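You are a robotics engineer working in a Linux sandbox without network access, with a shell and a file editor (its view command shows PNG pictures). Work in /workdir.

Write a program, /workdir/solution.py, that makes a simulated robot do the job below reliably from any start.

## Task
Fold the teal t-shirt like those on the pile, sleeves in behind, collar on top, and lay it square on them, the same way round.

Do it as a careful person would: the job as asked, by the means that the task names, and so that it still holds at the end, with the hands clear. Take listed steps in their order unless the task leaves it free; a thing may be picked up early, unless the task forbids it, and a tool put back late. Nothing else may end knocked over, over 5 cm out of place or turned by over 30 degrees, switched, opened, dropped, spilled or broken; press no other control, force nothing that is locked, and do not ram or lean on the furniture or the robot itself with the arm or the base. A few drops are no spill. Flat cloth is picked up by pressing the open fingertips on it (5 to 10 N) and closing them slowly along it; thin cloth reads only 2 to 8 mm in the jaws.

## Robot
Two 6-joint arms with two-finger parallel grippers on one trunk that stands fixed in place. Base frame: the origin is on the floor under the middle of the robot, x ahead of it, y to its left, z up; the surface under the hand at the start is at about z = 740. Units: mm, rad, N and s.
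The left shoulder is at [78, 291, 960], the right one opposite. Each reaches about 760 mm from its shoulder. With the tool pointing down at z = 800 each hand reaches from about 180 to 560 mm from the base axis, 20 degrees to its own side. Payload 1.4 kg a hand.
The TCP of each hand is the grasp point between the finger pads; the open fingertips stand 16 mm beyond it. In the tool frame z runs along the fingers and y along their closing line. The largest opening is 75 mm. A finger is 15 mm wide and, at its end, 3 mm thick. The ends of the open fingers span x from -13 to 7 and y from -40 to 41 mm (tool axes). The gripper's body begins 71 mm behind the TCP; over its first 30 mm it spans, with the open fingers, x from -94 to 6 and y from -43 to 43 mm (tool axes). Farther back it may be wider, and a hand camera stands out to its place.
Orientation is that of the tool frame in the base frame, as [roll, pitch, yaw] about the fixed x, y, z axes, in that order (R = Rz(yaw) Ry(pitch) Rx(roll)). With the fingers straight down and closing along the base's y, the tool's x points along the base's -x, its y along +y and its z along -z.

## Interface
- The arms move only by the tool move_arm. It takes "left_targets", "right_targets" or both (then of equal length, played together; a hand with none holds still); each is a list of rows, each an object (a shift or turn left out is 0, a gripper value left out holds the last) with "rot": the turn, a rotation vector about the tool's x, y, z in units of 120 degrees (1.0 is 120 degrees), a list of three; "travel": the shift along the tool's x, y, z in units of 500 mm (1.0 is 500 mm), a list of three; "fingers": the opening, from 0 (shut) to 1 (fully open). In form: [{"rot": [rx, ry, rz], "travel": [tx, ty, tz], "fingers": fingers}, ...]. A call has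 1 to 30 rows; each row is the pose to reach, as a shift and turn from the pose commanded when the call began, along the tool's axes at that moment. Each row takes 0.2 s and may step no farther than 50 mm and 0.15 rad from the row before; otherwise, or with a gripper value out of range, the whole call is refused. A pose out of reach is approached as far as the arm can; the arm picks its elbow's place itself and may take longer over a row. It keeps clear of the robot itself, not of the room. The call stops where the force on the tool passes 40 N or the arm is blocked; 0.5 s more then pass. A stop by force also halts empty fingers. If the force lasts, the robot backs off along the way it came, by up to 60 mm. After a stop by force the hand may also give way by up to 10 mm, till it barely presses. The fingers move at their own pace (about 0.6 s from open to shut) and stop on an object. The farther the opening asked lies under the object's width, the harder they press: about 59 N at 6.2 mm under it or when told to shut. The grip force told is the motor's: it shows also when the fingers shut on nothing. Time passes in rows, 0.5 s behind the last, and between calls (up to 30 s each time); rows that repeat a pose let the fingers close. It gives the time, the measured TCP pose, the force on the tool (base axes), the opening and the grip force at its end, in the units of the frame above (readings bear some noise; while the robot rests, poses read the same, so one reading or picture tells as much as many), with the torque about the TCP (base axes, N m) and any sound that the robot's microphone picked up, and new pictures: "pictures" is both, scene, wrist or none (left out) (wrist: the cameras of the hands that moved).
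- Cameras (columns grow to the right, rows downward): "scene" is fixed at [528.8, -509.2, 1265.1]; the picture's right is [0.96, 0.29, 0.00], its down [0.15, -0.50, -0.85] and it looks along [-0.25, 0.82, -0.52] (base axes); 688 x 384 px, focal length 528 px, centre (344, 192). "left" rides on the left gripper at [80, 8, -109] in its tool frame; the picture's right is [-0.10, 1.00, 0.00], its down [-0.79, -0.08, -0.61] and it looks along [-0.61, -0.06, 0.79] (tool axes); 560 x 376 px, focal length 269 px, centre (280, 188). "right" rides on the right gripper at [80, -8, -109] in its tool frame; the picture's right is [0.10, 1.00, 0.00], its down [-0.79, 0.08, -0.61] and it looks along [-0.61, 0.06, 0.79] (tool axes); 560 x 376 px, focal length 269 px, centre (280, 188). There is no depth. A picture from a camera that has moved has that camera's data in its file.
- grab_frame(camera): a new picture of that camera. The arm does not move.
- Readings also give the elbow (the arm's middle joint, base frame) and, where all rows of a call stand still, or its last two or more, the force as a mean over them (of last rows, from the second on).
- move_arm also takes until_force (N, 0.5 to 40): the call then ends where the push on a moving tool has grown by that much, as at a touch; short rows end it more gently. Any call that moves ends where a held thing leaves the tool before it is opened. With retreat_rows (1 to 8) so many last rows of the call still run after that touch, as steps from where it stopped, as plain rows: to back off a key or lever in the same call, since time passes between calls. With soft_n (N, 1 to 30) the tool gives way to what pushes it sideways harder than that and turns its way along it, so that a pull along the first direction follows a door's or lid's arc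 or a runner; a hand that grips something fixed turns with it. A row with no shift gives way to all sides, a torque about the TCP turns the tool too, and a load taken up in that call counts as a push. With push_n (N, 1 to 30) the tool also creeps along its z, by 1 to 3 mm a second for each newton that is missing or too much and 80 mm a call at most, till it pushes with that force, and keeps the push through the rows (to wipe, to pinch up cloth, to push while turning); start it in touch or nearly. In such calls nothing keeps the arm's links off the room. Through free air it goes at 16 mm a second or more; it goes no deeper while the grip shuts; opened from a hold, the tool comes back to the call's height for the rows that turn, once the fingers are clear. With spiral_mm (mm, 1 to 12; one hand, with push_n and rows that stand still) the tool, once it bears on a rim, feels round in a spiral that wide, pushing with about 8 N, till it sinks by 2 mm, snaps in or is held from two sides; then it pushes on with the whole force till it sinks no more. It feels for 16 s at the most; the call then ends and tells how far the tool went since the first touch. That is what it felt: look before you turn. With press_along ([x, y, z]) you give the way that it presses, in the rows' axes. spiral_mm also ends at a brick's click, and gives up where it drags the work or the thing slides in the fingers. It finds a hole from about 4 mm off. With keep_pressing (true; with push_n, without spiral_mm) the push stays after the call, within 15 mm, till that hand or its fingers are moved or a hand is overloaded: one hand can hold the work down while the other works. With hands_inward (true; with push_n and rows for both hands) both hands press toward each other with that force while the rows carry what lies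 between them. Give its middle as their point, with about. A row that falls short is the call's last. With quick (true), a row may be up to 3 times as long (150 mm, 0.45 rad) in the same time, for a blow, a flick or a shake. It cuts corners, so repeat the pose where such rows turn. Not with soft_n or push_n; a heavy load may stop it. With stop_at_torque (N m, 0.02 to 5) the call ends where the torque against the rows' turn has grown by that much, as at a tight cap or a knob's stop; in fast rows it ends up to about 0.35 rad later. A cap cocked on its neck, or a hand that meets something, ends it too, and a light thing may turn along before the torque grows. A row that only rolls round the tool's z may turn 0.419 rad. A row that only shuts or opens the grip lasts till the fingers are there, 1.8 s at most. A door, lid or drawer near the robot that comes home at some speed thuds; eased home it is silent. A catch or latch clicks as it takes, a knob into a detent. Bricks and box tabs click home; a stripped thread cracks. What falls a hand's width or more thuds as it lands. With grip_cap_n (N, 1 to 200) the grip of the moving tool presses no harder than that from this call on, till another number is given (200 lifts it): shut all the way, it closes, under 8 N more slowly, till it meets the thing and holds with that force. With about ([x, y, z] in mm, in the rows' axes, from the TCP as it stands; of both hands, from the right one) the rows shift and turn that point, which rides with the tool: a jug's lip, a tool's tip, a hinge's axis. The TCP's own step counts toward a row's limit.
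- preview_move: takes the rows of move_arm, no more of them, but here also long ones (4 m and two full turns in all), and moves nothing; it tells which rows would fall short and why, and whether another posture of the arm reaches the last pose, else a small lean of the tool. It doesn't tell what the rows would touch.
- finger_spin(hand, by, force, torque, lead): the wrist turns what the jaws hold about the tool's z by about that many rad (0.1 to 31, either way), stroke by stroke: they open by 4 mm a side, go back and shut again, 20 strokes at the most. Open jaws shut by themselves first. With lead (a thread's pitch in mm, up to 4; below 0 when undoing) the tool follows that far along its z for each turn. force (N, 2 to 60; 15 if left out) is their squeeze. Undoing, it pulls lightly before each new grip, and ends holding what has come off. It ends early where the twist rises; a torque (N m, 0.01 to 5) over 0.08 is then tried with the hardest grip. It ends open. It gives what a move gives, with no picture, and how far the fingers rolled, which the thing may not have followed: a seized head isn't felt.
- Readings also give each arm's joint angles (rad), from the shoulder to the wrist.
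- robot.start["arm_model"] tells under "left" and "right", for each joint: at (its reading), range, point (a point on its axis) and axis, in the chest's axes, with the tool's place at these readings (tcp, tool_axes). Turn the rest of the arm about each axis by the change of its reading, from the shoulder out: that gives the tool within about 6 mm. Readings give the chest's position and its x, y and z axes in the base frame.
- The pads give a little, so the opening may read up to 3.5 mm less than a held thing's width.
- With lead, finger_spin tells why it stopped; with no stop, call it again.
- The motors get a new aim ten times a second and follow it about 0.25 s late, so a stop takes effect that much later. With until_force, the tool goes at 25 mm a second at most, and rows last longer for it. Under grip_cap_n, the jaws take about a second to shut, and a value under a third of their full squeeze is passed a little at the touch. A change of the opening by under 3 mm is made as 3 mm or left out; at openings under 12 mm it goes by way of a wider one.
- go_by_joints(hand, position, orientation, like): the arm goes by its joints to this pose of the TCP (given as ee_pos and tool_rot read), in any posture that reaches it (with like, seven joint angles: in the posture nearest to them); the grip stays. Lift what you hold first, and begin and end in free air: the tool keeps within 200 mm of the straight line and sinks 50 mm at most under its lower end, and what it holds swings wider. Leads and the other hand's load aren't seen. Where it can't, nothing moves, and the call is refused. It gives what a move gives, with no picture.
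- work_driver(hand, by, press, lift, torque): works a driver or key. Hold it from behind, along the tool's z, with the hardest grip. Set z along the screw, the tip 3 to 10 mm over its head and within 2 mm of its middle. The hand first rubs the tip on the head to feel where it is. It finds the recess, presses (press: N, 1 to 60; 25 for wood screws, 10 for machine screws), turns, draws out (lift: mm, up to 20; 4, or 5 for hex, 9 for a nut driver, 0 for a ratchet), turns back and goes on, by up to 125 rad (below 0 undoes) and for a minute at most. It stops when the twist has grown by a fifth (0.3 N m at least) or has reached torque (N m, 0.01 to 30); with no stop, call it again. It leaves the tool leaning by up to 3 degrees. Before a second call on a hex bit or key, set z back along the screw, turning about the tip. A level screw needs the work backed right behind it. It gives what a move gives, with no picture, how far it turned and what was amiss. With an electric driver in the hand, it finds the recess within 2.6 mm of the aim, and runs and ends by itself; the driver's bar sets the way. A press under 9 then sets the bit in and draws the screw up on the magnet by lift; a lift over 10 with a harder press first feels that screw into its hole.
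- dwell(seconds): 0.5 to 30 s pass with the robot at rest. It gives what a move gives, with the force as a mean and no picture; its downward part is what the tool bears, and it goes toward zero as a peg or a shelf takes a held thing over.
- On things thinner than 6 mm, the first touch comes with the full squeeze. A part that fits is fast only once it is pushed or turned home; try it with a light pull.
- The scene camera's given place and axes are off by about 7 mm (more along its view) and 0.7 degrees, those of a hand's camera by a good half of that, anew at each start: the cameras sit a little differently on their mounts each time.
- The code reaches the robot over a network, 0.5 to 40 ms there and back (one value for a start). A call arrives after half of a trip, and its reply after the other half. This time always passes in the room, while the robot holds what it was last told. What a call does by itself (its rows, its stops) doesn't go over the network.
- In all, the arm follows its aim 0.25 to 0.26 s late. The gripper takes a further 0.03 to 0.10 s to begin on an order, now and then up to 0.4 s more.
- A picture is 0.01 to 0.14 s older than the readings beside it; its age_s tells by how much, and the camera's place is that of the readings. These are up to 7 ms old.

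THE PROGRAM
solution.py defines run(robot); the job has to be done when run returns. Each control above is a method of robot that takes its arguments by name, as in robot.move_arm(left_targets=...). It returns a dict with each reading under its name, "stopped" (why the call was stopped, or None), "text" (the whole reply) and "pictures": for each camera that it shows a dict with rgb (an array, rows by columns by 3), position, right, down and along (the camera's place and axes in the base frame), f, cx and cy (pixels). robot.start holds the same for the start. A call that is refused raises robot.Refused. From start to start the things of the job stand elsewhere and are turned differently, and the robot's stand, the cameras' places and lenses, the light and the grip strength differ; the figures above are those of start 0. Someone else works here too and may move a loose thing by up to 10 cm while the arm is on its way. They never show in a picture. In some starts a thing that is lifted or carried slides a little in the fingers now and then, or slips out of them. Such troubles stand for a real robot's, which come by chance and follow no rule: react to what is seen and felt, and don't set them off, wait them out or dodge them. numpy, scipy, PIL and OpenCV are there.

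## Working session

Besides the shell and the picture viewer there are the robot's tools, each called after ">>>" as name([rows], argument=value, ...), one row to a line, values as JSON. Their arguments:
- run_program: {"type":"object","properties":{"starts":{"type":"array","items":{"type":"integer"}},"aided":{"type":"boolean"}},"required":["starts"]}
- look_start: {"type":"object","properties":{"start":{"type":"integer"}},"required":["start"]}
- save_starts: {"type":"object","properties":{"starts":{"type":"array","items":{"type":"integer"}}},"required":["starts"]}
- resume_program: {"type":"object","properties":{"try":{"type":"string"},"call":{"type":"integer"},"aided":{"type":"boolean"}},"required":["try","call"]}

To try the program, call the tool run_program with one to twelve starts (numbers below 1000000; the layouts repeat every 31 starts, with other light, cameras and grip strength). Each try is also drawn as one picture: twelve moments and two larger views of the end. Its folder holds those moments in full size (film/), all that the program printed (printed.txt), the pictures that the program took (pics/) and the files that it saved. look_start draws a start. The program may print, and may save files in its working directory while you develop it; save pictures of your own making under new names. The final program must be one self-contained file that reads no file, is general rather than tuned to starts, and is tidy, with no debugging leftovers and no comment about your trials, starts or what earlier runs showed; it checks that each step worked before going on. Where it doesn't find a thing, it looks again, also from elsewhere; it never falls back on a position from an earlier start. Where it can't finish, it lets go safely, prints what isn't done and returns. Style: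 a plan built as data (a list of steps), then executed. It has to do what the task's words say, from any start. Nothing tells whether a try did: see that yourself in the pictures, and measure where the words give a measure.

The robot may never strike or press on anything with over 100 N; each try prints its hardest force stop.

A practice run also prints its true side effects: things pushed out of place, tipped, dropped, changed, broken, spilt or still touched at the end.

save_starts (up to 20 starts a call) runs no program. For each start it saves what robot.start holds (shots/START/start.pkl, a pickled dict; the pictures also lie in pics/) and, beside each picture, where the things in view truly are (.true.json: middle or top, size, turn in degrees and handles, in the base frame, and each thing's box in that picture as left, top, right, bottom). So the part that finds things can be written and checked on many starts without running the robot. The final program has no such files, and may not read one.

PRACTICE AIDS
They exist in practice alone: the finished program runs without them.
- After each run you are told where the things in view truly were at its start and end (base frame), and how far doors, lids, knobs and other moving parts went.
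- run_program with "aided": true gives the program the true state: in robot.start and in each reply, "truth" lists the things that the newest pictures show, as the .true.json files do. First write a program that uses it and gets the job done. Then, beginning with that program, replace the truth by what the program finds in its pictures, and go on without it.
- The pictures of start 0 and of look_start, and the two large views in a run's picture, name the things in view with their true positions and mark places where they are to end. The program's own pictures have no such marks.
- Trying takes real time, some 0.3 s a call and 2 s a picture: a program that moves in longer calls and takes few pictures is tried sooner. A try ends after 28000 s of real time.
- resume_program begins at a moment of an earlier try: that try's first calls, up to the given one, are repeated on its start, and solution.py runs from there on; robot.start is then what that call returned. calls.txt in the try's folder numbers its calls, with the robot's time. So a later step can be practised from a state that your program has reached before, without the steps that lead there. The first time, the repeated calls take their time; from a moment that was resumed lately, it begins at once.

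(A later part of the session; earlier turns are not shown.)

```bash
cd /workdir && ls && cat lib0.py col.py lib1.py
```

```text
col.py
coldata.pkl
colfit.py
colfit2.py
colfit3.py
crop.py
dry.py
e10.py
e11.py
e12.py
e13.py
e14.py
e15.py
e16.py
e17.py
e18.py
e19.py
e2.py
e20.py
e21.py
e22.py
e23.py
e24.py
e25.py
e26.py
e27.py
e28.py
e29.py
e3.py
e4.py
e5.py
e6.py
e7.py
e8.py
e9.py
f14.py
f16.py
f18.py
f25.py
f5.py
f8.py
fit1.pkl
fit2.pkl
kin.py
lg.sh
lib0.py
lib1.py
log.txt
m2.py
mont.py
ov.py
pics
rect.py
runs
shots
solution.py
start0
t1.py
t2.py
top.py
tp.sh
v0.py
v1.py
v2.py
v3.py
v4.py
import time, pickle
import numpy as np
import cv2
from scipy.spatial.transform import Rotation as Rot
HANDS=('left','right')
_log=open('log.txt','w')
def print(*a): _log.write(' '.join(str(x) for x in a)+'\n');_log.flush()
BASE={'left':np.array([60.,300]),'right':np.array([60.,-300])}
def ori(yaw,tilt=0,roll=0):
    # yaw: heading; tilt: fingers lean toward heading; roll>0: fingers lean to the left of heading
    return (Rot.from_euler('z',yaw,degrees=True)*Rot.from_euler('x',roll,degrees=True)*Rot.from_euler('y',-tilt,degrees=True)).as_matrix()@np.diag([-1.,1,-1])
def joints(h,p,R):
    W=np.asarray(p)-44*R[:,0]-166.4*R[:,2];d=W[:2]-BASE[h];r=np.hypot(*d);e=np.r_[d/r,0];n=np.array([-e[1],e[0],0])
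    z=R[:,2];pitch=np.arctan2(z@e,z[2])%(2*np.pi);side=np.arcsin(z@n)
    a=r-20-74*np.sin(pitch);b=W[2]-960-74*np.cos(pitch);L=np.hypot(a,b)
    c=np.clip((L*L-264**2-252.2**2)/(2*264*252.2),-1,1);el=np.arccos(c)
    q2=np.arctan2(a,b)-np.arctan2(252.2*np.sin(el),264+252.2*np.cos(el));q4=el+.24;q5=pitch-q2-q4
    x0=e*np.cos(pitch)-np.array([0,0,1])*np.sin(pitch);q7=np.arctan2(np.cross(x0,R[:,0])@z,x0@R[:,0])
    return L,q2,q4,q5,side,q7
def margin(h,p,R):
    L,q2,q4,q5,side,q7=joints(h,p,R)
    return min((516-L)/200,3.05-q4,1.536-abs(q5),1.53-abs(side),2.06-abs(q7),q2+1.5)
def unit(a): return np.array([np.cos(np.radians(a)),np.sin(np.radians(a)),0])
def tip2tcp(tip,R): return np.asarray(tip,float)-16*R[:,2]+3*R[:,0]
class Bot:
    def __init__(s,robot):
        s.r=robot;s.n=0;s.last=robot.start;s.sync();s.t0=time.time()
    def sync(s,hands=HANDS):
        if not hasattr(s,'cmd'): s.cmd={}
        for h in hands: s.cmd[h]=s.pose(h)
    def pose(s,h):
        return np.array(s.last[h+'_ee_pos'],float),Rot.from_euler('xyz',s.last[h+'_tool_rot']).as_matrix()
    def tip(s,h):
        p,R=s.pose(h);return p+16*R[:,2]-3*R[:,0]
    def shirt(s):
        for t in s.last.get('truth',[]):
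            if 'own_corners' in t: return t
    def show(s,tag):
        l=s.last
        print(tag,'call',s.n,'t=%.1f real %.0f'%(l['clock'],time.time()-s.t0),l['stopped'] or '')
        for h in HANDS:
            print('   ',h[0],'tip',s.tip(h).round(0),'err',(s.pose(h)[0]-s.cmd[h][0]).round(0),np.degrees(Rot.from_matrix(s.pose(h)[1]@s.cmd[h][1].T).as_rotvec()).round(0),'F',np.round(l[h+'_wrist_force']),'gap',l[h+'_finger_gap'],l[h+'_grip_force'])
        for c,p in (l.get('pictures') or {}).items(): cv2.imwrite('%s_%s.jpg'%(tag,c),p['rgb'][...,::-1])
        t=s.shirt()
        if t and l.get('pictures'): print('    own',np.array(t['own_corners'],int).tolist(),'neck',t['neck'],'top',t['top_z'],t['lies_open'],{k:v for k,v in t.items() if k not in('name','centre','corners','own_corners','neck','top_z','lies_open')} or '')
    def rows(s,h,poses,fing=None):
        p0,R0=s.cmd[h];out=[]
        for i,(p,R) in enumerate(poses):
            row={'travel':(R0.T@(p-p0)/500).tolist(),'rot':(Rot.from_matrix(R0.T@R).as_rotvec()/np.radians(120)).tolist()}
            if fing is not None: row['fingers']=float(fing[i] if np.ndim(fing) else fing)
            out.append(row)
        return out
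    def path(s,keys,step=40,fing=None,hold=0,**kw):
        # keys: list of {hand:(tip,R)}
        hs=list(keys[0]);path={h:[] for h in hs};cur={h:s.cmd[h] for h in hs}
        for tg in keys:
            n=1;dl={}
            for h,(p,R) in tg.items():
                p0,R0=cur[h];R=R0 if R is None else R
                dl[h]=(tip2tcp(p,R)-p0,Rot.from_matrix(R0.T@R).as_rotvec())
                n=max(n,int(np.ceil(np.linalg.norm(dl[h][0])/step)),int(np.ceil(np.linalg.norm(dl[h][1])/.145)))
            for h,(d,w) in dl.items():
                path[h]+=[(cur[h][0]+d*i/n,cur[h][1]@Rot.from_rotvec(w*i/n).as_matrix()) for i in range(1,n+1)];cur[h]=path[h][-1]
        for h in hs:
            path[h]+=[path[h][-1]]*hold
            m=[margin(h,*x) for x in path[h]]
            if min(m)<0: print('UNREACHABLE',h,np.round(m,2))
        return s.play(path,fing,**kw)
    def go(s,tg,**kw): return s.path([tg],**kw)
    def play(s,path,fing=None,**kw):
        n=len(next(iter(path.values())))
        for a in range(0,n,30):
            k=dict(kw)
            if a+30<n: k.pop('pictures',None)
            f=fing if fing is None or not np.ndim(fing) else fing[a:a+30]
            s.n+=1;s.last=s.r.move_arm(**{h+'_targets':s.rows(h,p[a:a+30],f) for h,p in path.items()},**k)
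            for h,p in path.items(): s.cmd[h]=p[a:a+30][-1]
            x=[l for l in s.last['text'].split('\n') if not l.startswith(('clock','left_','right_','chest','left joints','right joints','stops so far'))]
            if x: print('NOTE',x)
            if s.last['stopped'] or any('commanded pose is now' in l or 'out of reach' in l for l in x): s.sync(path);break
        return s.last
    def pinch(s,h,n=7,**kw):
        R=s.cmd[h][1]
        s.play({h:[s.cmd[h]]*6},fing=[s.last[h+'_finger_gap']/75]*4+[0,0],push_n=n,press_along=(R.T@[0,0,-1.]).tolist(),**kw)
        s.cmd[h]=(np.r_[s.cmd[h][0][:2],s.pose(h)[0][2]-5],R)
def frame(t):
    c=np.array(t['own_corners']);o=(c[0]+c[1])/2;d=np.array(t['neck'])-o;a=np.degrees(np.arctan2(d[1],d[0]));o[2]=740
    return o,a
def best(h,tip,yaw,t0=0,r0=0,wt=1,wr=1,m=.1):
    c=sorted(((wt*(t-t0)**2+wr*(r-r0)**2,t,r) for t in range(-50,76,5) for r in range(-75,76,5)))
    for _,t,r in c:
        R=ori(yaw,t,r)
        if margin(h,tip2tcp(tip,R),R)>m: return np.array(tip,float),R
    print('NO POSE',h,tip,yaw)
    return np.array(tip,float),ori(yaw,t0,r0)
IDS={529: 0, 820: 1, 178: 2, 420: 3, 619: 4, 211: 5, 120: 6, 734: 7, 722: 8, 678: 9, 599: 10, -103: 11, 330: 12, 749: 13, 118: 14, 660: 15, 796: 16, 716: 17, 522: 18, 754: 19, 167: 20, 486: 21, 729: 22, 452: 23, 180: 24, 548: 25, 818: 26, 744: 27, 394: 28, 720: 29, 797: 30}
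Z=np.array([0,0,1.])
def sid(robot): return IDS.get(round(robot.start.get('pictures',{}).get('scene',{'position':[0]})['position'][0]),-1)

def settle(b,tg,**kw):
    # one correction by the measured error
    for h in tg: b.cmd[h]=b.pose(h)
    return b.go(tg,**kw)
def pinch2(b,hs,n=7,**kw):
    al=np.mean([b.cmd[h][1].T@[0,0,-1.] for h in hs],0);g=b.last[hs[0]+'_finger_gap']/75
    b.play({h:[b.cmd[h]]*8 for h in hs},fing=[g]*6+[0,0],push_n=n,press_along=(al/np.linalg.norm(al)).tolist(),**kw)
    for h in hs: b.cmd[h]=(np.r_[b.cmd[h][0][:2],b.pose(h)[0][2]-12],b.cmd[h][1])
def look(b,tag,fing=1,**kw):
    b.go({'left':([330,230,1010],ori(-10,8)),'right':([330,-60,1010],ori(10,8))},step=48,fing=fing,hold=1,pictures='both');b.show(tag);b.sync()

def pinch3(b,tg,op=.55,depth=18,shut=None,**kw):
    """tg: hand->(tip on the surface,R); hands already near"""
    b.go({h:(p+22*Z,R) for h,(p,R) in tg.items()},fing=op,step=45,hold=1)
    for h in tg:
        e=b.pose(h)[0]-b.cmd[h][0];b.cmd[h]=(b.cmd[h][0]+[e[0]*.7,e[1]*.7,0],b.cmd[h][1])
    b.go({h:(p-depth*Z,R) for h,(p,R) in tg.items()},fing=op,step=14,hold=1);b.show('press')
    b.play({h:[b.cmd[h]] for h in tg},fing=0,**(shut or {}),**kw);b.show('pinch')

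def aim(h,pos,at,row=110):
    pos=np.array(pos,float);at=np.array(at,float);d=at-pos;yaw=np.degrees(np.arctan2(d[1],d[0]));bst=None
    for t in range(-10,100,3):
        R=ori(yaw,t);c=tip2tcp(pos,R)+R@[80,0,-109];e=at-c
        r=188+269*(e@(R@[-.79,0,-.61]))/max(1,e@(R@[-.61,0,.79]))
        if margin(h,tip2tcp(pos,R),R)>.05 and (bst is None or abs(r-row)<bst[0]): bst=(abs(r-row),R)
    return pos,bst[1]
def cur(b,h): return (b.cmd[h][0]+16*b.cmd[h][1][:,2]-3*b.cmd[h][1][:,0],None)
def release(b,tg,op=.3,up=70):
    b.play({h:[b.cmd[h]] for h in tg},fing=op)
    b.go({h:(cur(b,h)[0]-25*b.cmd[h][1][:,2]+(up-25)*Z,None) for h in tg},step=35)
def snap(b,tag,cams=('left','right','scene')):
    for c in cams:
        b.last=b.r.grab_frame(camera=c);b.n+=1
        cv2.imwrite('%s_%s.jpg'%(tag,c),b.last['pictures'][c]['rgb'][...,::-1])
from scipy.optimize import least_squares
SPH=np.array([[0,-4,37,1,22],[0,-4,-37,1,22],[0,-81,52,-60,26],[0,-81,-52,-60,26],[0,-1,59,-54,19],[0,-1,-59,-54,19],[0,-43,0,-155,43],[0,90,0,-121,21],[1,-3,0,-9,46],[1,-66,0,-4,49],[1,-2,0,-69,61],[2,-8,0,221,55],[2,-24,0,163,46],[2,-51,0,25,93],[3,3,0,172,55]],float)
def spheres(h,p,R):
    L,q2,q4,q5,side,q7=joints(h,p,R)
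    W=p-44*R[:,0]-166.4*R[:,2];d=W[:2]-BASE[h];e=np.r_[d/np.hypot(*d),0];n=np.array([-e[1],e[0],0])
    def fr(o,a): return np.array([e*np.cos(a)-Z*np.sin(a),n,e*np.sin(a)+Z*np.cos(a),o]).T
    S=np.r_[BASE[h],960]+20*e;up=fr(S,q2)
    F=np.array([np.c_[R,p],fr(W,q2+q4+q5),fr(S+264*up[:,2],q2+q4-.24),up])
    c=np.einsum('kij,kj->ki',F[SPH[:,0].astype(int)],np.c_[SPH[:,1:4],np.ones(len(SPH))])
    return c,np.array([(516-L),200*(3.05-q4),200*(1.536-abs(q5)),200*(1.53-abs(side)),200*(2.06-abs(q7)),200*(q2+1.5)])
def gaps(poses):
    out=[];cs=[]
    for h,(p,R) in poses.items():
        c,ik=spheres(h,p,R);cs.append(c);c=c[:11]
        q=np.c_[c[:,0]-154,c[:,2]-854,abs(c[:,1])-427];beam=np.linalg.norm(np.maximum(q,0),axis=1)+np.minimum(q.max(1),0)
        col=np.linalg.norm([c[:,0]-44,abs(c[:,1])-300,np.maximum(c[:,2]-968,0)],axis=0)-63
        out+=[ik.min(),(np.minimum(beam,col)-SPH[:11,4]).min(),(c[2:,2]-SPH[2:11,4]).min()-700]
    if len(cs)==2: out.append((np.linalg.norm(cs[0][:,None]-cs[1],axis=-1)-SPH[:,4]-SPH[:,4,None]+21).min()-10)
    return np.array(out)
def solve(want,w=(2,1,1),need=15,x0=None):
    """want: hand->(tip,yaw,tilt,roll)"""
    hs=list(want);a0=np.array([want[h][1:4] for h in hs],float).ravel();W=np.tile(w,len(hs)) if len(w)==3 else np.array(w)
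    def P(x):
        Rs=[ori(*x[3*i:3*i+3]) for i in range(len(hs))];return {h:(tip2tcp(want[h][0],R),R) for h,R in zip(hs,Rs)}
    r=least_squares(lambda x:np.r_[W*(x-a0)/10,np.minimum(gaps(P(x))-need,0)],a0 if x0 is None else x0,diff_step=None,x_scale=10,xtol=1e-3,ftol=1e-3,max_nfev=40)
    return r.x,gaps(P(r.x))
def ang(d): return np.degrees(np.arctan2(d[1],d[0]))
def angles(R):
    y,r,t=Rot.from_matrix(R@np.diag([-1.,1,-1])).as_euler('ZXY',degrees=True);return np.array([y,-t,r])
def state(b,h):
    p,R=b.cmd[h];return np.r_[p+16*R[:,2]-3*R[:,0],angles(R)]
def topose(x):
    R=ori(*x[3:]);return tip2tcp(x[:3],R),R
def fit(want,fixed,free,x0=None,need=15):
    hs=list(want);a0=np.concatenate([want[h] for h in hs]).astype(float);idx=np.array([6*i+j for i in range(len(hs)) for j in range(0 if free else 3,6)])
    W=np.tile([.03,.03,.03,.2,.1,.1],len(hs))[idx]
    def full(d):
        x=a0.copy();x[idx]+=d;return x
    def G(d):
        x=full(d);return gaps({**fixed,**{h:topose(x[6*i:6*i+6]) for i,h in enumerate(hs)}})
    d=np.zeros(len(idx))
    if G(d).min()<need:
        d=least_squares(lambda d:np.r_[W*(d-5),np.minimum(G(d-5)-need,0)],(d if x0 is None else x0)+5,xtol=1e-3,ftol=1e-3,max_nfev=30).x-5
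    x=full(d);return {h:x[6*i:6*i+6] for i,h in enumerate(hs)},d,G(d)
def mv(b,keys,step=25,free=False,hold=0,tag=None,**kw):
    if isinstance(keys,dict): keys=[keys]
    hs=list(keys[0]);fixed={h:b.cmd[h] for h in HANDS if h not in hs}
    cur={h:state(b,h) for h in hs};path={h:[b.cmd[h]] for h in hs};d=None;worst=99
    for k in keys:
        k={h:np.r_[k[h][0],k[h][1:]] if len(k[h])==4 else np.array(k[h],float) for h in hs}
        k=fit(k,fixed,free)[0]
        n=int(np.ceil(max(max(np.linalg.norm((k[h]-cur[h])[:3])/step,np.linalg.norm((k[h]-cur[h])[3:])/7.5) for h in hs)+1e-6))
        for i in range(1,n+1):
            x,d,g=fit({h:cur[h]+(k[h]-cur[h])*i/n for h in hs},fixed,free,d)
            if g.min()<worst: worst=g.min();wg=np.r_[g,np.concatenate(list(x.values()))]
            P={h:topose(x[h]) for h in hs};D={h:(P[h][0]-path[h][-1][0],Rot.from_matrix(path[h][-1][1].T@P[h][1]).as_rotvec()) for h in hs}
            m=max(1,int(np.ceil(max(max(np.linalg.norm(a)/49,np.linalg.norm(w)/.148) for a,w in D.values()))))
            for h in hs:
                p0,R0=path[h][-1];path[h]+=[(p0+D[h][0]*j/m,R0@Rot.from_rotvec(D[h][1]*j/m).as_matrix()) for j in range(1,m+1)]
        cur=k
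    if worst<5: print('TIGHT',tag,wg.round())
    r=b.play({h:p[1:]+[p[-1]]*hold for h,p in path.items()},**kw)
    if tag: b.show(tag);print('    ',{h:state(b,h).round().tolist() for h in hs})
    return r
def up(k,z): return {h:(np.asarray(v[0])+z*Z,*v[1:]) for h,v in k.items()}
def pinch(b,k,op=.55,depth=18,tag='pinch'):
    k=fit({h:np.r_[np.asarray(v[0])-depth*Z,v[1:]] for h,v in k.items()},{h:b.cmd[h] for h in HANDS if h not in k},False)[0]
    k={h:(v[:3]+depth*Z,*v[3:]) for h,v in k.items()}
    mv(b,up(k,110),45,free=True,fing=op)
    mv(b,up(k,22),40,fing=op,hold=1)
    for h in k:
        e=b.pose(h)[0]-b.cmd[h][0];b.cmd[h]=(b.cmd[h][0]+[e[0]*.7,e[1]*.7,0],b.cmd[h][1])
    mv(b,up(k,-depth),14,fing=op,hold=1)
    b.play({h:[b.cmd[h]] for h in k},fing=0,pictures='both');b.show(tag)
def letgo(b,hs,op=.3,back=30,z=90):
    b.play({h:[b.cmd[h]] for h in hs},fing=op)
    k={h:state(b,h)+np.r_[-back*b.cmd[h][1][:,2],0,0,0] for h in hs}
    mv(b,k,20);mv(b,{h:v+[0,0,z,0,0,0] for h,v in k.items()},40,free=True)
def view(b,tag,l=(400,150,1000),r=(400,-150,1000)):
    mv(b,{'left':(l,-10,12,0),'right':(r,10,12,0)},48,free=True,fing=1,hold=1,pictures='both',tag=tag);b.sync()
def aimed(at,yaw,dist=300,H=400):
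    t=np.degrees(np.arctan2(dist,H))-19;R=ori(yaw,t);c=np.r_[at[0],at[1],740+H]-dist*unit(yaw)
    return (c-R@[83,0,-125],yaw,t,0)
def see(b,tag,at,yl=-60,yr=60,dist=300,H=380):
    mv(b,{'left':aimed(at,yl,dist,H),'right':aimed(at,yr,dist,H)},48,free=True,fing=1,hold=1,pictures='both',tag=tag);b.sync()
```

```bash
cd /workdir && cat f14.py f16.py f18.py e23.py f25.py e28.py e29.py
```

```text
UH,US,V=30,392,92
def loc(o,a,u,v=0,z=0): return np.r_[o[:2],740.+z]+u*unit(a)+v*unit(a+90)
def prepull(b,o,a):
    d=o[0]-225
    if d<25: return
    k=lambda x,z,e=0:{'left':(loc(o,a,28,110+e,z)-x*unit(a*.6),a,0,0),'right':(loc(o,a,28,-110-e,z)-x*unit(a*.6),a,0,0)}
    k2=lambda x,z,e=0:{h:(v[0],a+(-60 if h=='left' else 60),0,0) for h,v in k(x,z,e).items()}
    pinch(b,k(0,0),op=.45,tag='Ppinch')
    mv(b,[k(5,20,8),k(d,20,8),k(d+5,6,8)],20,fing=0,hold=1,pictures='both',tag='Ppull')
    letgo(b,HANDS);see(b,'P',loc(o,a,200),-30,30)
def side(b,s,o,a,o2,a2,tag):
    far,near=('left','right') if s>0 else ('right','left')
    def ln(i,z,r=0,e=3,k=0):
        oo=o+(o2-o)*k;aa=a+(a2-a)*k
        return {far:(loc(oo,aa,US+e,s*(V-i),z),aa,tf,-s*r),near:(loc(oo,aa,UH-e,s*(V-i),z),aa,-8,-s*r*.5)}
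    tf=20;tf=fit({h:np.r_[v[0],v[1:]] for h,v in ln(0,-18).items()},{},False)[0][far][4];print('tf',tf)
    pinch(b,ln(0,0,0,0),tag=tag+'pinch')
    mv(b,[ln(15,70),ln(70,150),ln(150,190)],30,hold=2,fing=0,pictures='both',tag=tag+'up')
    mv(b,[ln(150,160,12),ln(60,75,25),ln(10,40,25),ln(0,30,25,k=1),ln(-15,8,25,k=1)],22,hold=1,fing=0,pictures='both',tag=tag+'down')
    letgo(b,HANDS);see(b,tag,loc(o2,a2,220))
def half(b,o,a,h=235,ins=50,roll=60,op=.8,U=216):
    def ln(x,z,v,r=roll,aa=a):
        c=loc(o,a,U+x,0,z);w=v*unit(aa+90)
        return {'left':(c+w,aa,0,-r),'right':(c-w,aa,0,r)}
    dz,dv=37.5*op*np.sin(np.radians(roll)),37.5*op*np.cos(np.radians(roll))
    E=96
    mv(b,ln(0,130,E+30),45,free=True,fing=op)
    mv(b,[ln(0,dz+15,E+25-dv),ln(0,dz-8,E+18-dv)],20,fing=op,hold=1,tag='H0')
    v=E-ins-dv+12
    mv(b,ln(0,dz-8,v),10,fing=op,hold=1,pictures='both',tag='H1')
    mv(b,ln(0,dz,v),10,fing=0,hold=4,pictures='both',tag='H2')
    v+=10
    mv(b,[ln(0,120,v,75),ln(20,h,v,80),ln(120,h+5,v,80)],25,fing=0,hold=2,pictures='both',tag='Hup')
    mv(b,[ln(115,h-25,v,80),ln(-20,90,v,72),ln(-90,40,v,62),ln(-110,25,v,58)],22,fing=0,hold=1,pictures='both',tag='Hdown')
    letgo(b,HANDS,.2,70);see(b,'H',loc(o,a,U))
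def shirtframe(b,s):
    t=b.shirt();c=np.array(t['own_corners']);h,sl=(c[1],c[2]) if s>0 else (c[0],c[3])
    a=ang(sl-h)+s*13.9;o=h+s*166.5*unit(a+90);o[2]=740;print('frame',o,a);return o,a
def strip(b):
    o,a=frame(b.shirt());prepull(b,o,a)
    o,a=frame(b.shirt());ys=[loc(o,a,u)[1] for u in (UH,US)];s=1 if sum(ys)<0 else -1
    o2=np.array([np.clip(o[0],215,235),s*max(0,max(s*y for y in ys)),740]);print('first',s,o,a,o2)
    side(b,s,o,a,o2,0,'A')
    o,a=shirtframe(b,s);side(b,-s,o,a,o,a,'B')
    t=b.shirt();n=np.array(t['neck']);c=np.array(t['own_corners']);a=ang(n-(c[0]+c[1])/2)
    return n-434*unit(a),a
def stripframe(b):
    t=b.shirt();n=np.array(t['neck']);c=np.array(t['own_corners']);a=ang(n-(c[0]+c[1])/2);return n-434*unit(a),a
def pair(o,a,u,v,z,roll=45,pitch=0,tilt=0):
    out={}
    for h,s in (('left',1),('right',-1)):
        R=Rot.from_euler('ZYX',[a,-pitch,-s*roll],degrees=True).as_matrix()@ori(0,tilt)
        out[h]=(loc(o,a,u,s*v,z),*angles(R))
    return out
def clamp2(b,o,a,u,tag,E=94,ins=32,roll=45,op=.7,tilt=0,dp=8):
    dz,dv=37.5*op*np.sin(np.radians(roll)),37.5*op*np.cos(np.radians(roll))
    k=lambda v,z:pair(o,a,u,v-dv,z+dz,roll,0,tilt)
    mv(b,k(E+40,100),45,free=True,fing=op)
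    mv(b,[k(E+25,15),k(E+20,-dp)],20,fing=op,hold=1,tag=tag+'0')
    mv(b,k(E-ins,-dp),10,fing=op,hold=1,pictures='both',tag=tag+'1')
    mv(b,pair(o,a,u,E-ins,6,roll,0,tilt),8,fing=0,hold=3,pictures='both',tag=tag+'2')
    return E-ins
def unclamp(b,o,a,u,v,z,tilt=0,roll=45,op=.3):
    b.play({h:[b.cmd[h]] for h in HANDS},fing=op)
    mv(b,[pair(o,a,u,v+45,z+8,roll,0,tilt),pair(o,a,u,v+70,z+30,roll,0,tilt)],15)
    mv(b,pair(o,a,u,v+80,z+120,roll-15,0,tilt),45,free=True)
def tuck(b,o,a,U=125):
    v=clamp2(b,o,a,U,'T')+6
    P=lambda x,z,r=55:pair(o,a,U+x,v,z,r)
    mv(b,[P(5,50,50),P(45,110),P(100,U+20)],25,fing=0,hold=1,pictures='both',tag='Tup')
    mv(b,[P(100,U-5),P(55,80),P(5,35,50),P(-12,22,45)],20,fing=0,hold=1,pictures='both',tag='Tdown')
    unclamp(b,o,a,U-12,v,22);see(b,'T',loc(o,a,250))
def roll(b,o,a,U=125,S=402,F=215):
    v=clamp2(b,o,a,S,'R',tilt=20)+8
    def arc(c,L,ths): return [pair(o,a,c+L*np.cos(np.radians(t)),v,max(30,10+L*np.sin(np.radians(t))),55,min(t*.6,40),20*(1-t/90)) for t in ths]
    c=U-12;L=S-U;d=F-U
    mv(b,arc(c,L*.95,(10,30,50,70,90)),30,fing=0,hold=1,pictures='both',tag='Rup')
    mv(b,arc(c-d-10,(L-d)*.95,(90,)),25,fing=0,hold=1,pictures='both',tag='Rnear')
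    mv(b,arc(c-d,(L-d)*.97,(70,50,30,15)),25,fing=0,hold=1,pictures='both',tag='Rfar')
    e=c-d+(L-d)*.97
    mv(b,pair(o,a,e,v,25,45,0,10),15,fing=0,hold=1,pictures='both',tag='Rdown')
    unclamp(b,o,a,e,v,25,10);see(b,'R',loc(o,a,c-d+110))
def mir(o,a,u,v,z,T=35,r=0):
    return {'left':(loc(o,a,u,v,z),a-90,T,r),'right':(loc(o,a,u,-v,z),a+90,T,-r)}
def tuck(b,o,a,U=140,v=70):
    pinch(b,mir(o,a,U,v,0),op=.55,depth=15,tag='Tpinch')
    P=lambda x,z,r=0:mir(o,a,U+x,v+4,z,35,r)
    mv(b,[P(8,50),P(50,110),P(U-20,U+8)],25,fing=0,hold=2,pictures='both',tag='Tup')
    mv(b,[P(U-20,U-15,5),P(55,80,20),P(5,35,30),P(-15,14,30)],20,fing=0,hold=1,pictures='both',tag='Tdown')
    letgo(b,HANDS);see(b,'T',loc(o,a,280))
def roll(b,o,a,U=140,F=232,v=68):
    pinch(b,mir(o,a,F,v,0),op=.5,depth=10,tag='Rpinch')
    P=lambda x,z,r=0:mir(o,a,x,v+4,z,35,r);d=F-U
    mv(b,[P(F-10,50),P(U+25,d),P(U,d+5,5)],25,fing=0,hold=1,pictures='both',tag='Rup')
    mv(b,[P(U-d/2,d/2+25,20),P(U-d+5,35,30),P(U-d-10,14,30)],20,fing=0,hold=1,pictures='both',tag='Rdown')
    letgo(b,HANDS);see(b,'R',loc(o,a,U-d+110))
def run(robot):
    b=Bot(robot);o,a=stripframe(b);print(o,a);U=208;v=68
    pinch(b,mir(o,a,U,v,0),op=.55,depth=15,tag='Tpinch')
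    P=lambda x,z,r=0:mir(o,a,U+x,v+4,z,35,r)
    mv(b,[P(8,50),P(30,95),P(75,138),P(135,160)],30,fing=0,hold=1,pictures='both',tag='Tup')
    mv(b,[P(-25,165,10),P(-65,142,15)],35,fing=0,pictures='both',tag='Tmid')
    mv(b,[P(-105,90,20),P(-128,40,30),P(-140,14,30)],25,fing=0,hold=1,pictures='both',tag='Tdown')
    letgo(b,HANDS);see(b,'T',loc(o,a,180))
def pile(b):
    for t in b.last.get('truth',[]):
        if t['name'].startswith('folded') and t['centre'][2]>765: return np.r_[t['centre'][:2],740.],t['yaw']+90
def clamp(b,edge,a,roll=45,op=.8,ins=35,tilt=10,dp=8,tag='c'):
    w=unit(a+90);R=ori(a,tilt,roll);off=R[:,1]*op*37.5*(1 if R[2,1]>0 else -1)
    k=lambda x,z:{'right':(edge+x*w+z*Z+off,a,tilt,roll)}
    mv(b,k(-25,90),45,free=True,fing=op);mv(b,[k(-25,15),k(-20,-dp)],20,fing=op,hold=1,tag=tag+'0')
    mv(b,k(ins,-dp),10,fing=op,hold=1,pictures='both',tag=tag+'1')
    mv(b,{'right':(edge+ins*w+10*Z,a,tilt,roll)},8,fing=0,hold=3,pictures='both',tag=tag+'2')
    return edge+ins*w
def trail(pts,phi,L):
    A=pts[0][:2]-L*unit(phi)[:2];out=[]
    for p,q in zip(pts,pts[1:]):
        n=int(np.linalg.norm(q-p)/4)+1
        for i in range(1,n+1):
            g=p+(q-p)*i/n;d=g[:2]-A;A=g[:2]-L*d/np.linalg.norm(d);out.append(np.r_[g,ang(d)])
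    return np.array(out)
def steer(G0,a,G1,p,L=140,D=170):
    from scipy.optimize import brentq
    W=lambda s:G1+D*unit(p+90)+s*unit(p)
    s=brentq(lambda s:trail([G0,W(s),G1],a-90,L)[-1,3]-(p-90),-250,250);print('steer',s,W(s))
    return trail([G0,W(s),G1],a-90,L)
def topview(b,at,tag):
    y=ang(at[:2]-BASE['right'])
    mv(b,{'right':aimed(at,y,120,330)},45,free=True,fing=1,hold=1,pictures='both',tag=tag)
def clampg(b,edge,a,mode,roll=42,op=.8,ins=35,tilt=10,tag='c'):
    w=unit(a+90);R=ori(a,tilt,roll);off=R[:,1]*op*37.5*(1 if R[2,1]>0 else -1)
    k=lambda x,z:{'right':(edge+x*w+z*Z+off,a,tilt,roll)}
    mv(b,k(-25,90),45,free=True,fing=op);mv(b,k(-18,22),30,fing=op,hold=1,tag=tag+'a')
    e=b.pose('right')[0]-b.cmd['right'][0];print('sag',e)
    if mode=='touch':
        mv(b,k(-18,-15),5,fing=op,until_force=6,tag=tag+'0');z=b.tip('right')[2]-off[2]-740;print('touch',z);z-=e[2]
        mv(b,k(-18,z+1),5,fing=op,hold=1,tag=tag+'b')
        mv(b,k(8,z+1),7,fing=op,tag=tag+'c')
        mv(b,k(ins,z+1),7,fing=op,hold=1,pictures='both',tag=tag+'1')
    else:
        al=(R.T@[0,0,-1.]).tolist()
        mv(b,k(-18,12),10,fing=op,hold=8,push_n=3,press_along=al,tag=tag+'0');z=b.tip('right')[2]-off[2]-740;print('touch',z);z-=e[2]
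        b.cmd['right']=(np.r_[b.cmd['right'][0][:2],b.pose('right')[0][2]-e[2]],R)
        mv(b,k(ins,z),6,fing=op,hold=1,push_n=3,press_along=al,pictures='both',tag=tag+'1');b.sync(['right'])
    mv(b,{'right':(edge+ins*w+(z+12)*Z,a,tilt,roll)},3.5,fing=0,hold=1,pictures='both',tag=tag+'2')
    return edge+ins*w
def around(b,P,tag):
    y=ang(P[:2]-BASE['right'])
    for i,d in enumerate((-50,0,60)):
        mv(b,{'right':aimed(P,y+d,150,330)},45,free=True,fing=1,hold=1,pictures='wrist',tag=tag+str(i))
    print(b.last['truth'][0])
def scoop(b,edge,a,roll=62,op=.62,ins=60,tilt=0,tag='c'):
    w=unit(a+90)
    def k(x,z,r=roll,o=op):
        R=ori(a,tilt,r);return {'right':(edge+x*w+z*Z+R[:,1]*o*37.5*np.sign(R[2,1]),a,tilt,r)}
    mv(b,k(-25,90),45,free=True,fing=op);mv(b,k(-18,24),30,fing=op,hold=1,tag=tag+'a')
    e=b.pose('right')[0]-b.cmd['right'][0];R=b.cmd['right'][1];off=op*37.5*abs(R[2,1]);print('sag',e)
    al=(R.T@[0,0,-1.]).tolist()
    mv(b,k(-18,12),10,fing=op,hold=8,push_n=3,press_along=al,tag=tag+'0');z=b.tip('right')[2]-off-740;print('touch',z);z-=e[2]
    b.cmd['right']=(np.r_[b.cmd['right'][0][:2],b.pose('right')[0][2]-e[2]],R)
    mv(b,k(ins,z),6,fing=op,hold=1,push_n=3,press_along=al,pictures='both',tag=tag+'1');b.sync(['right'])
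    mv(b,k(ins,z+15,roll+10),6,fing=op)
    mv(b,k(ins,z+25,roll+10,0),5,fing=0,hold=1,pictures='both',tag=tag+'2')
    return edge+ins*w
def run(robot):
    b=Bot(robot);t=b.shirt();n=t['neck'][0]
    K,a,P,p={484:([256,-80],2,[392,-545],-6),503:([248,-82],0,[392,-545],-6),472:([245,-112],0,[447,-378],20)}[int(n)]
    K=np.r_[K,740.];P=np.r_[P,740.];G0=K+25*unit(a)+22*unit(a+90)
    mv(b,{'left':([520,170,930],-100,35,0)},48,free=True,fing=1)
    pinch(b,{'right':(G0+4*Z,a-53,0,10)},op=.65,depth=15,tag='c2')
    def go(keys,tag,step=20):
        mv(b,[{'right':k} for k in keys],step,fing=0,hold=1,pictures='both',tag=tag);snap(b,tag,['left'])
    r=118;L=185
    go([(G0+35*Z+10*unit(a-130),a-53,0,20),(G0+70*Z+30*unit(a-120),a-53,0,25)],'l0')
    # pivot about a point L behind the grip
    A1=P-(L-r)*unit(p-143);A0=G0-L*unit(a-143);ph=ang(A1-A0);W=A1+L*unit(ph);print('ph',ph)
    T=trail([G0+30*unit(a-120),A0+(L+130)*unit(ph+8),W],a-143,L);N=len(T);Kk=lambda i,z=72:(T[i,:3]+z*Z,T[i,3]+90,0,25)
    go([Kk(i) for i in range(8,N-45,8)],'m0',33)
    go([Kk(i) for i in range(N-45,N-20,8)],'m1',33)
    go([Kk(i) for i in range(N-20,N,6)]+[Kk(N-1)],'m2',33)
    ph=T[-1,3]
    go([(A1+L*unit(f)+66*Z,f+90,0,25) for f in np.linspace(ph,p-143,8)[1:]],'m3',25)
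    go([(A1+L*unit(p-143)+54*Z,p-53,0,25)],'m4')
    letgo(b,['right'],.3,40,80)
    around(b,P,'end')
def run(robot):
    b=Bot(robot);t=b.shirt();n=t['neck'][0]
    K,a,H={484:([256,-80],2,170),503:([248,-82],0,215),472:([245,-112],0,170)}[int(n)]
    K=np.r_[K,740.];G0=K+25*unit(a)+22*unit(a+90)
    mv(b,{'left':([600,190,930],-110,35,0)},48,free=True,fing=1)
    pinch(b,{'right':(G0+4*Z,a-53,0,10)},op=.65,depth=15,tag='c2')
    def go(keys,tag,step=20):
        mv(b,[{'right':k} for k in keys],step,fing=0,hold=1,pictures='both',tag=tag);snap(b,tag,['left']);print(b.shirt()['centre'],b.shirt()['corners'])
    d=unit(a+39)
    go([(G0+50*Z,a-53,0,20),(G0+120*Z+35*d,a-53,0,20)],'l0')
    go([(G0+H*Z+(H-85)*d,a-53,0,20)],'l1')
    G=G0+H*Z+(H-85)*d
    go([(G+[60,-70,0],a-10,0,20),(G+[130,-150,0],a+10,0,20),(G+[150,-220,0],a+5,0,20)],'m0')
    G=G+[150,-220,0]
    go([(G+[-30,-35,0],a-30,0,20),(G+[-75,-35,0],a-65,0,20)],'m1')
    G=G+[-75,-35,0];G[2]=740;d=unit(-20-141)
    go([(G+120*Z+(H-110)*d,-73,0,20)],'m2')
    go([(G+60*Z+(H-60)*d,-73,0,20),(G+14*Z+(H-40)*d,-73,0,20)],'m3')
    letgo(b,['right'],.3,40,80)
    around(b,G+(H-160)*d,'end')
```

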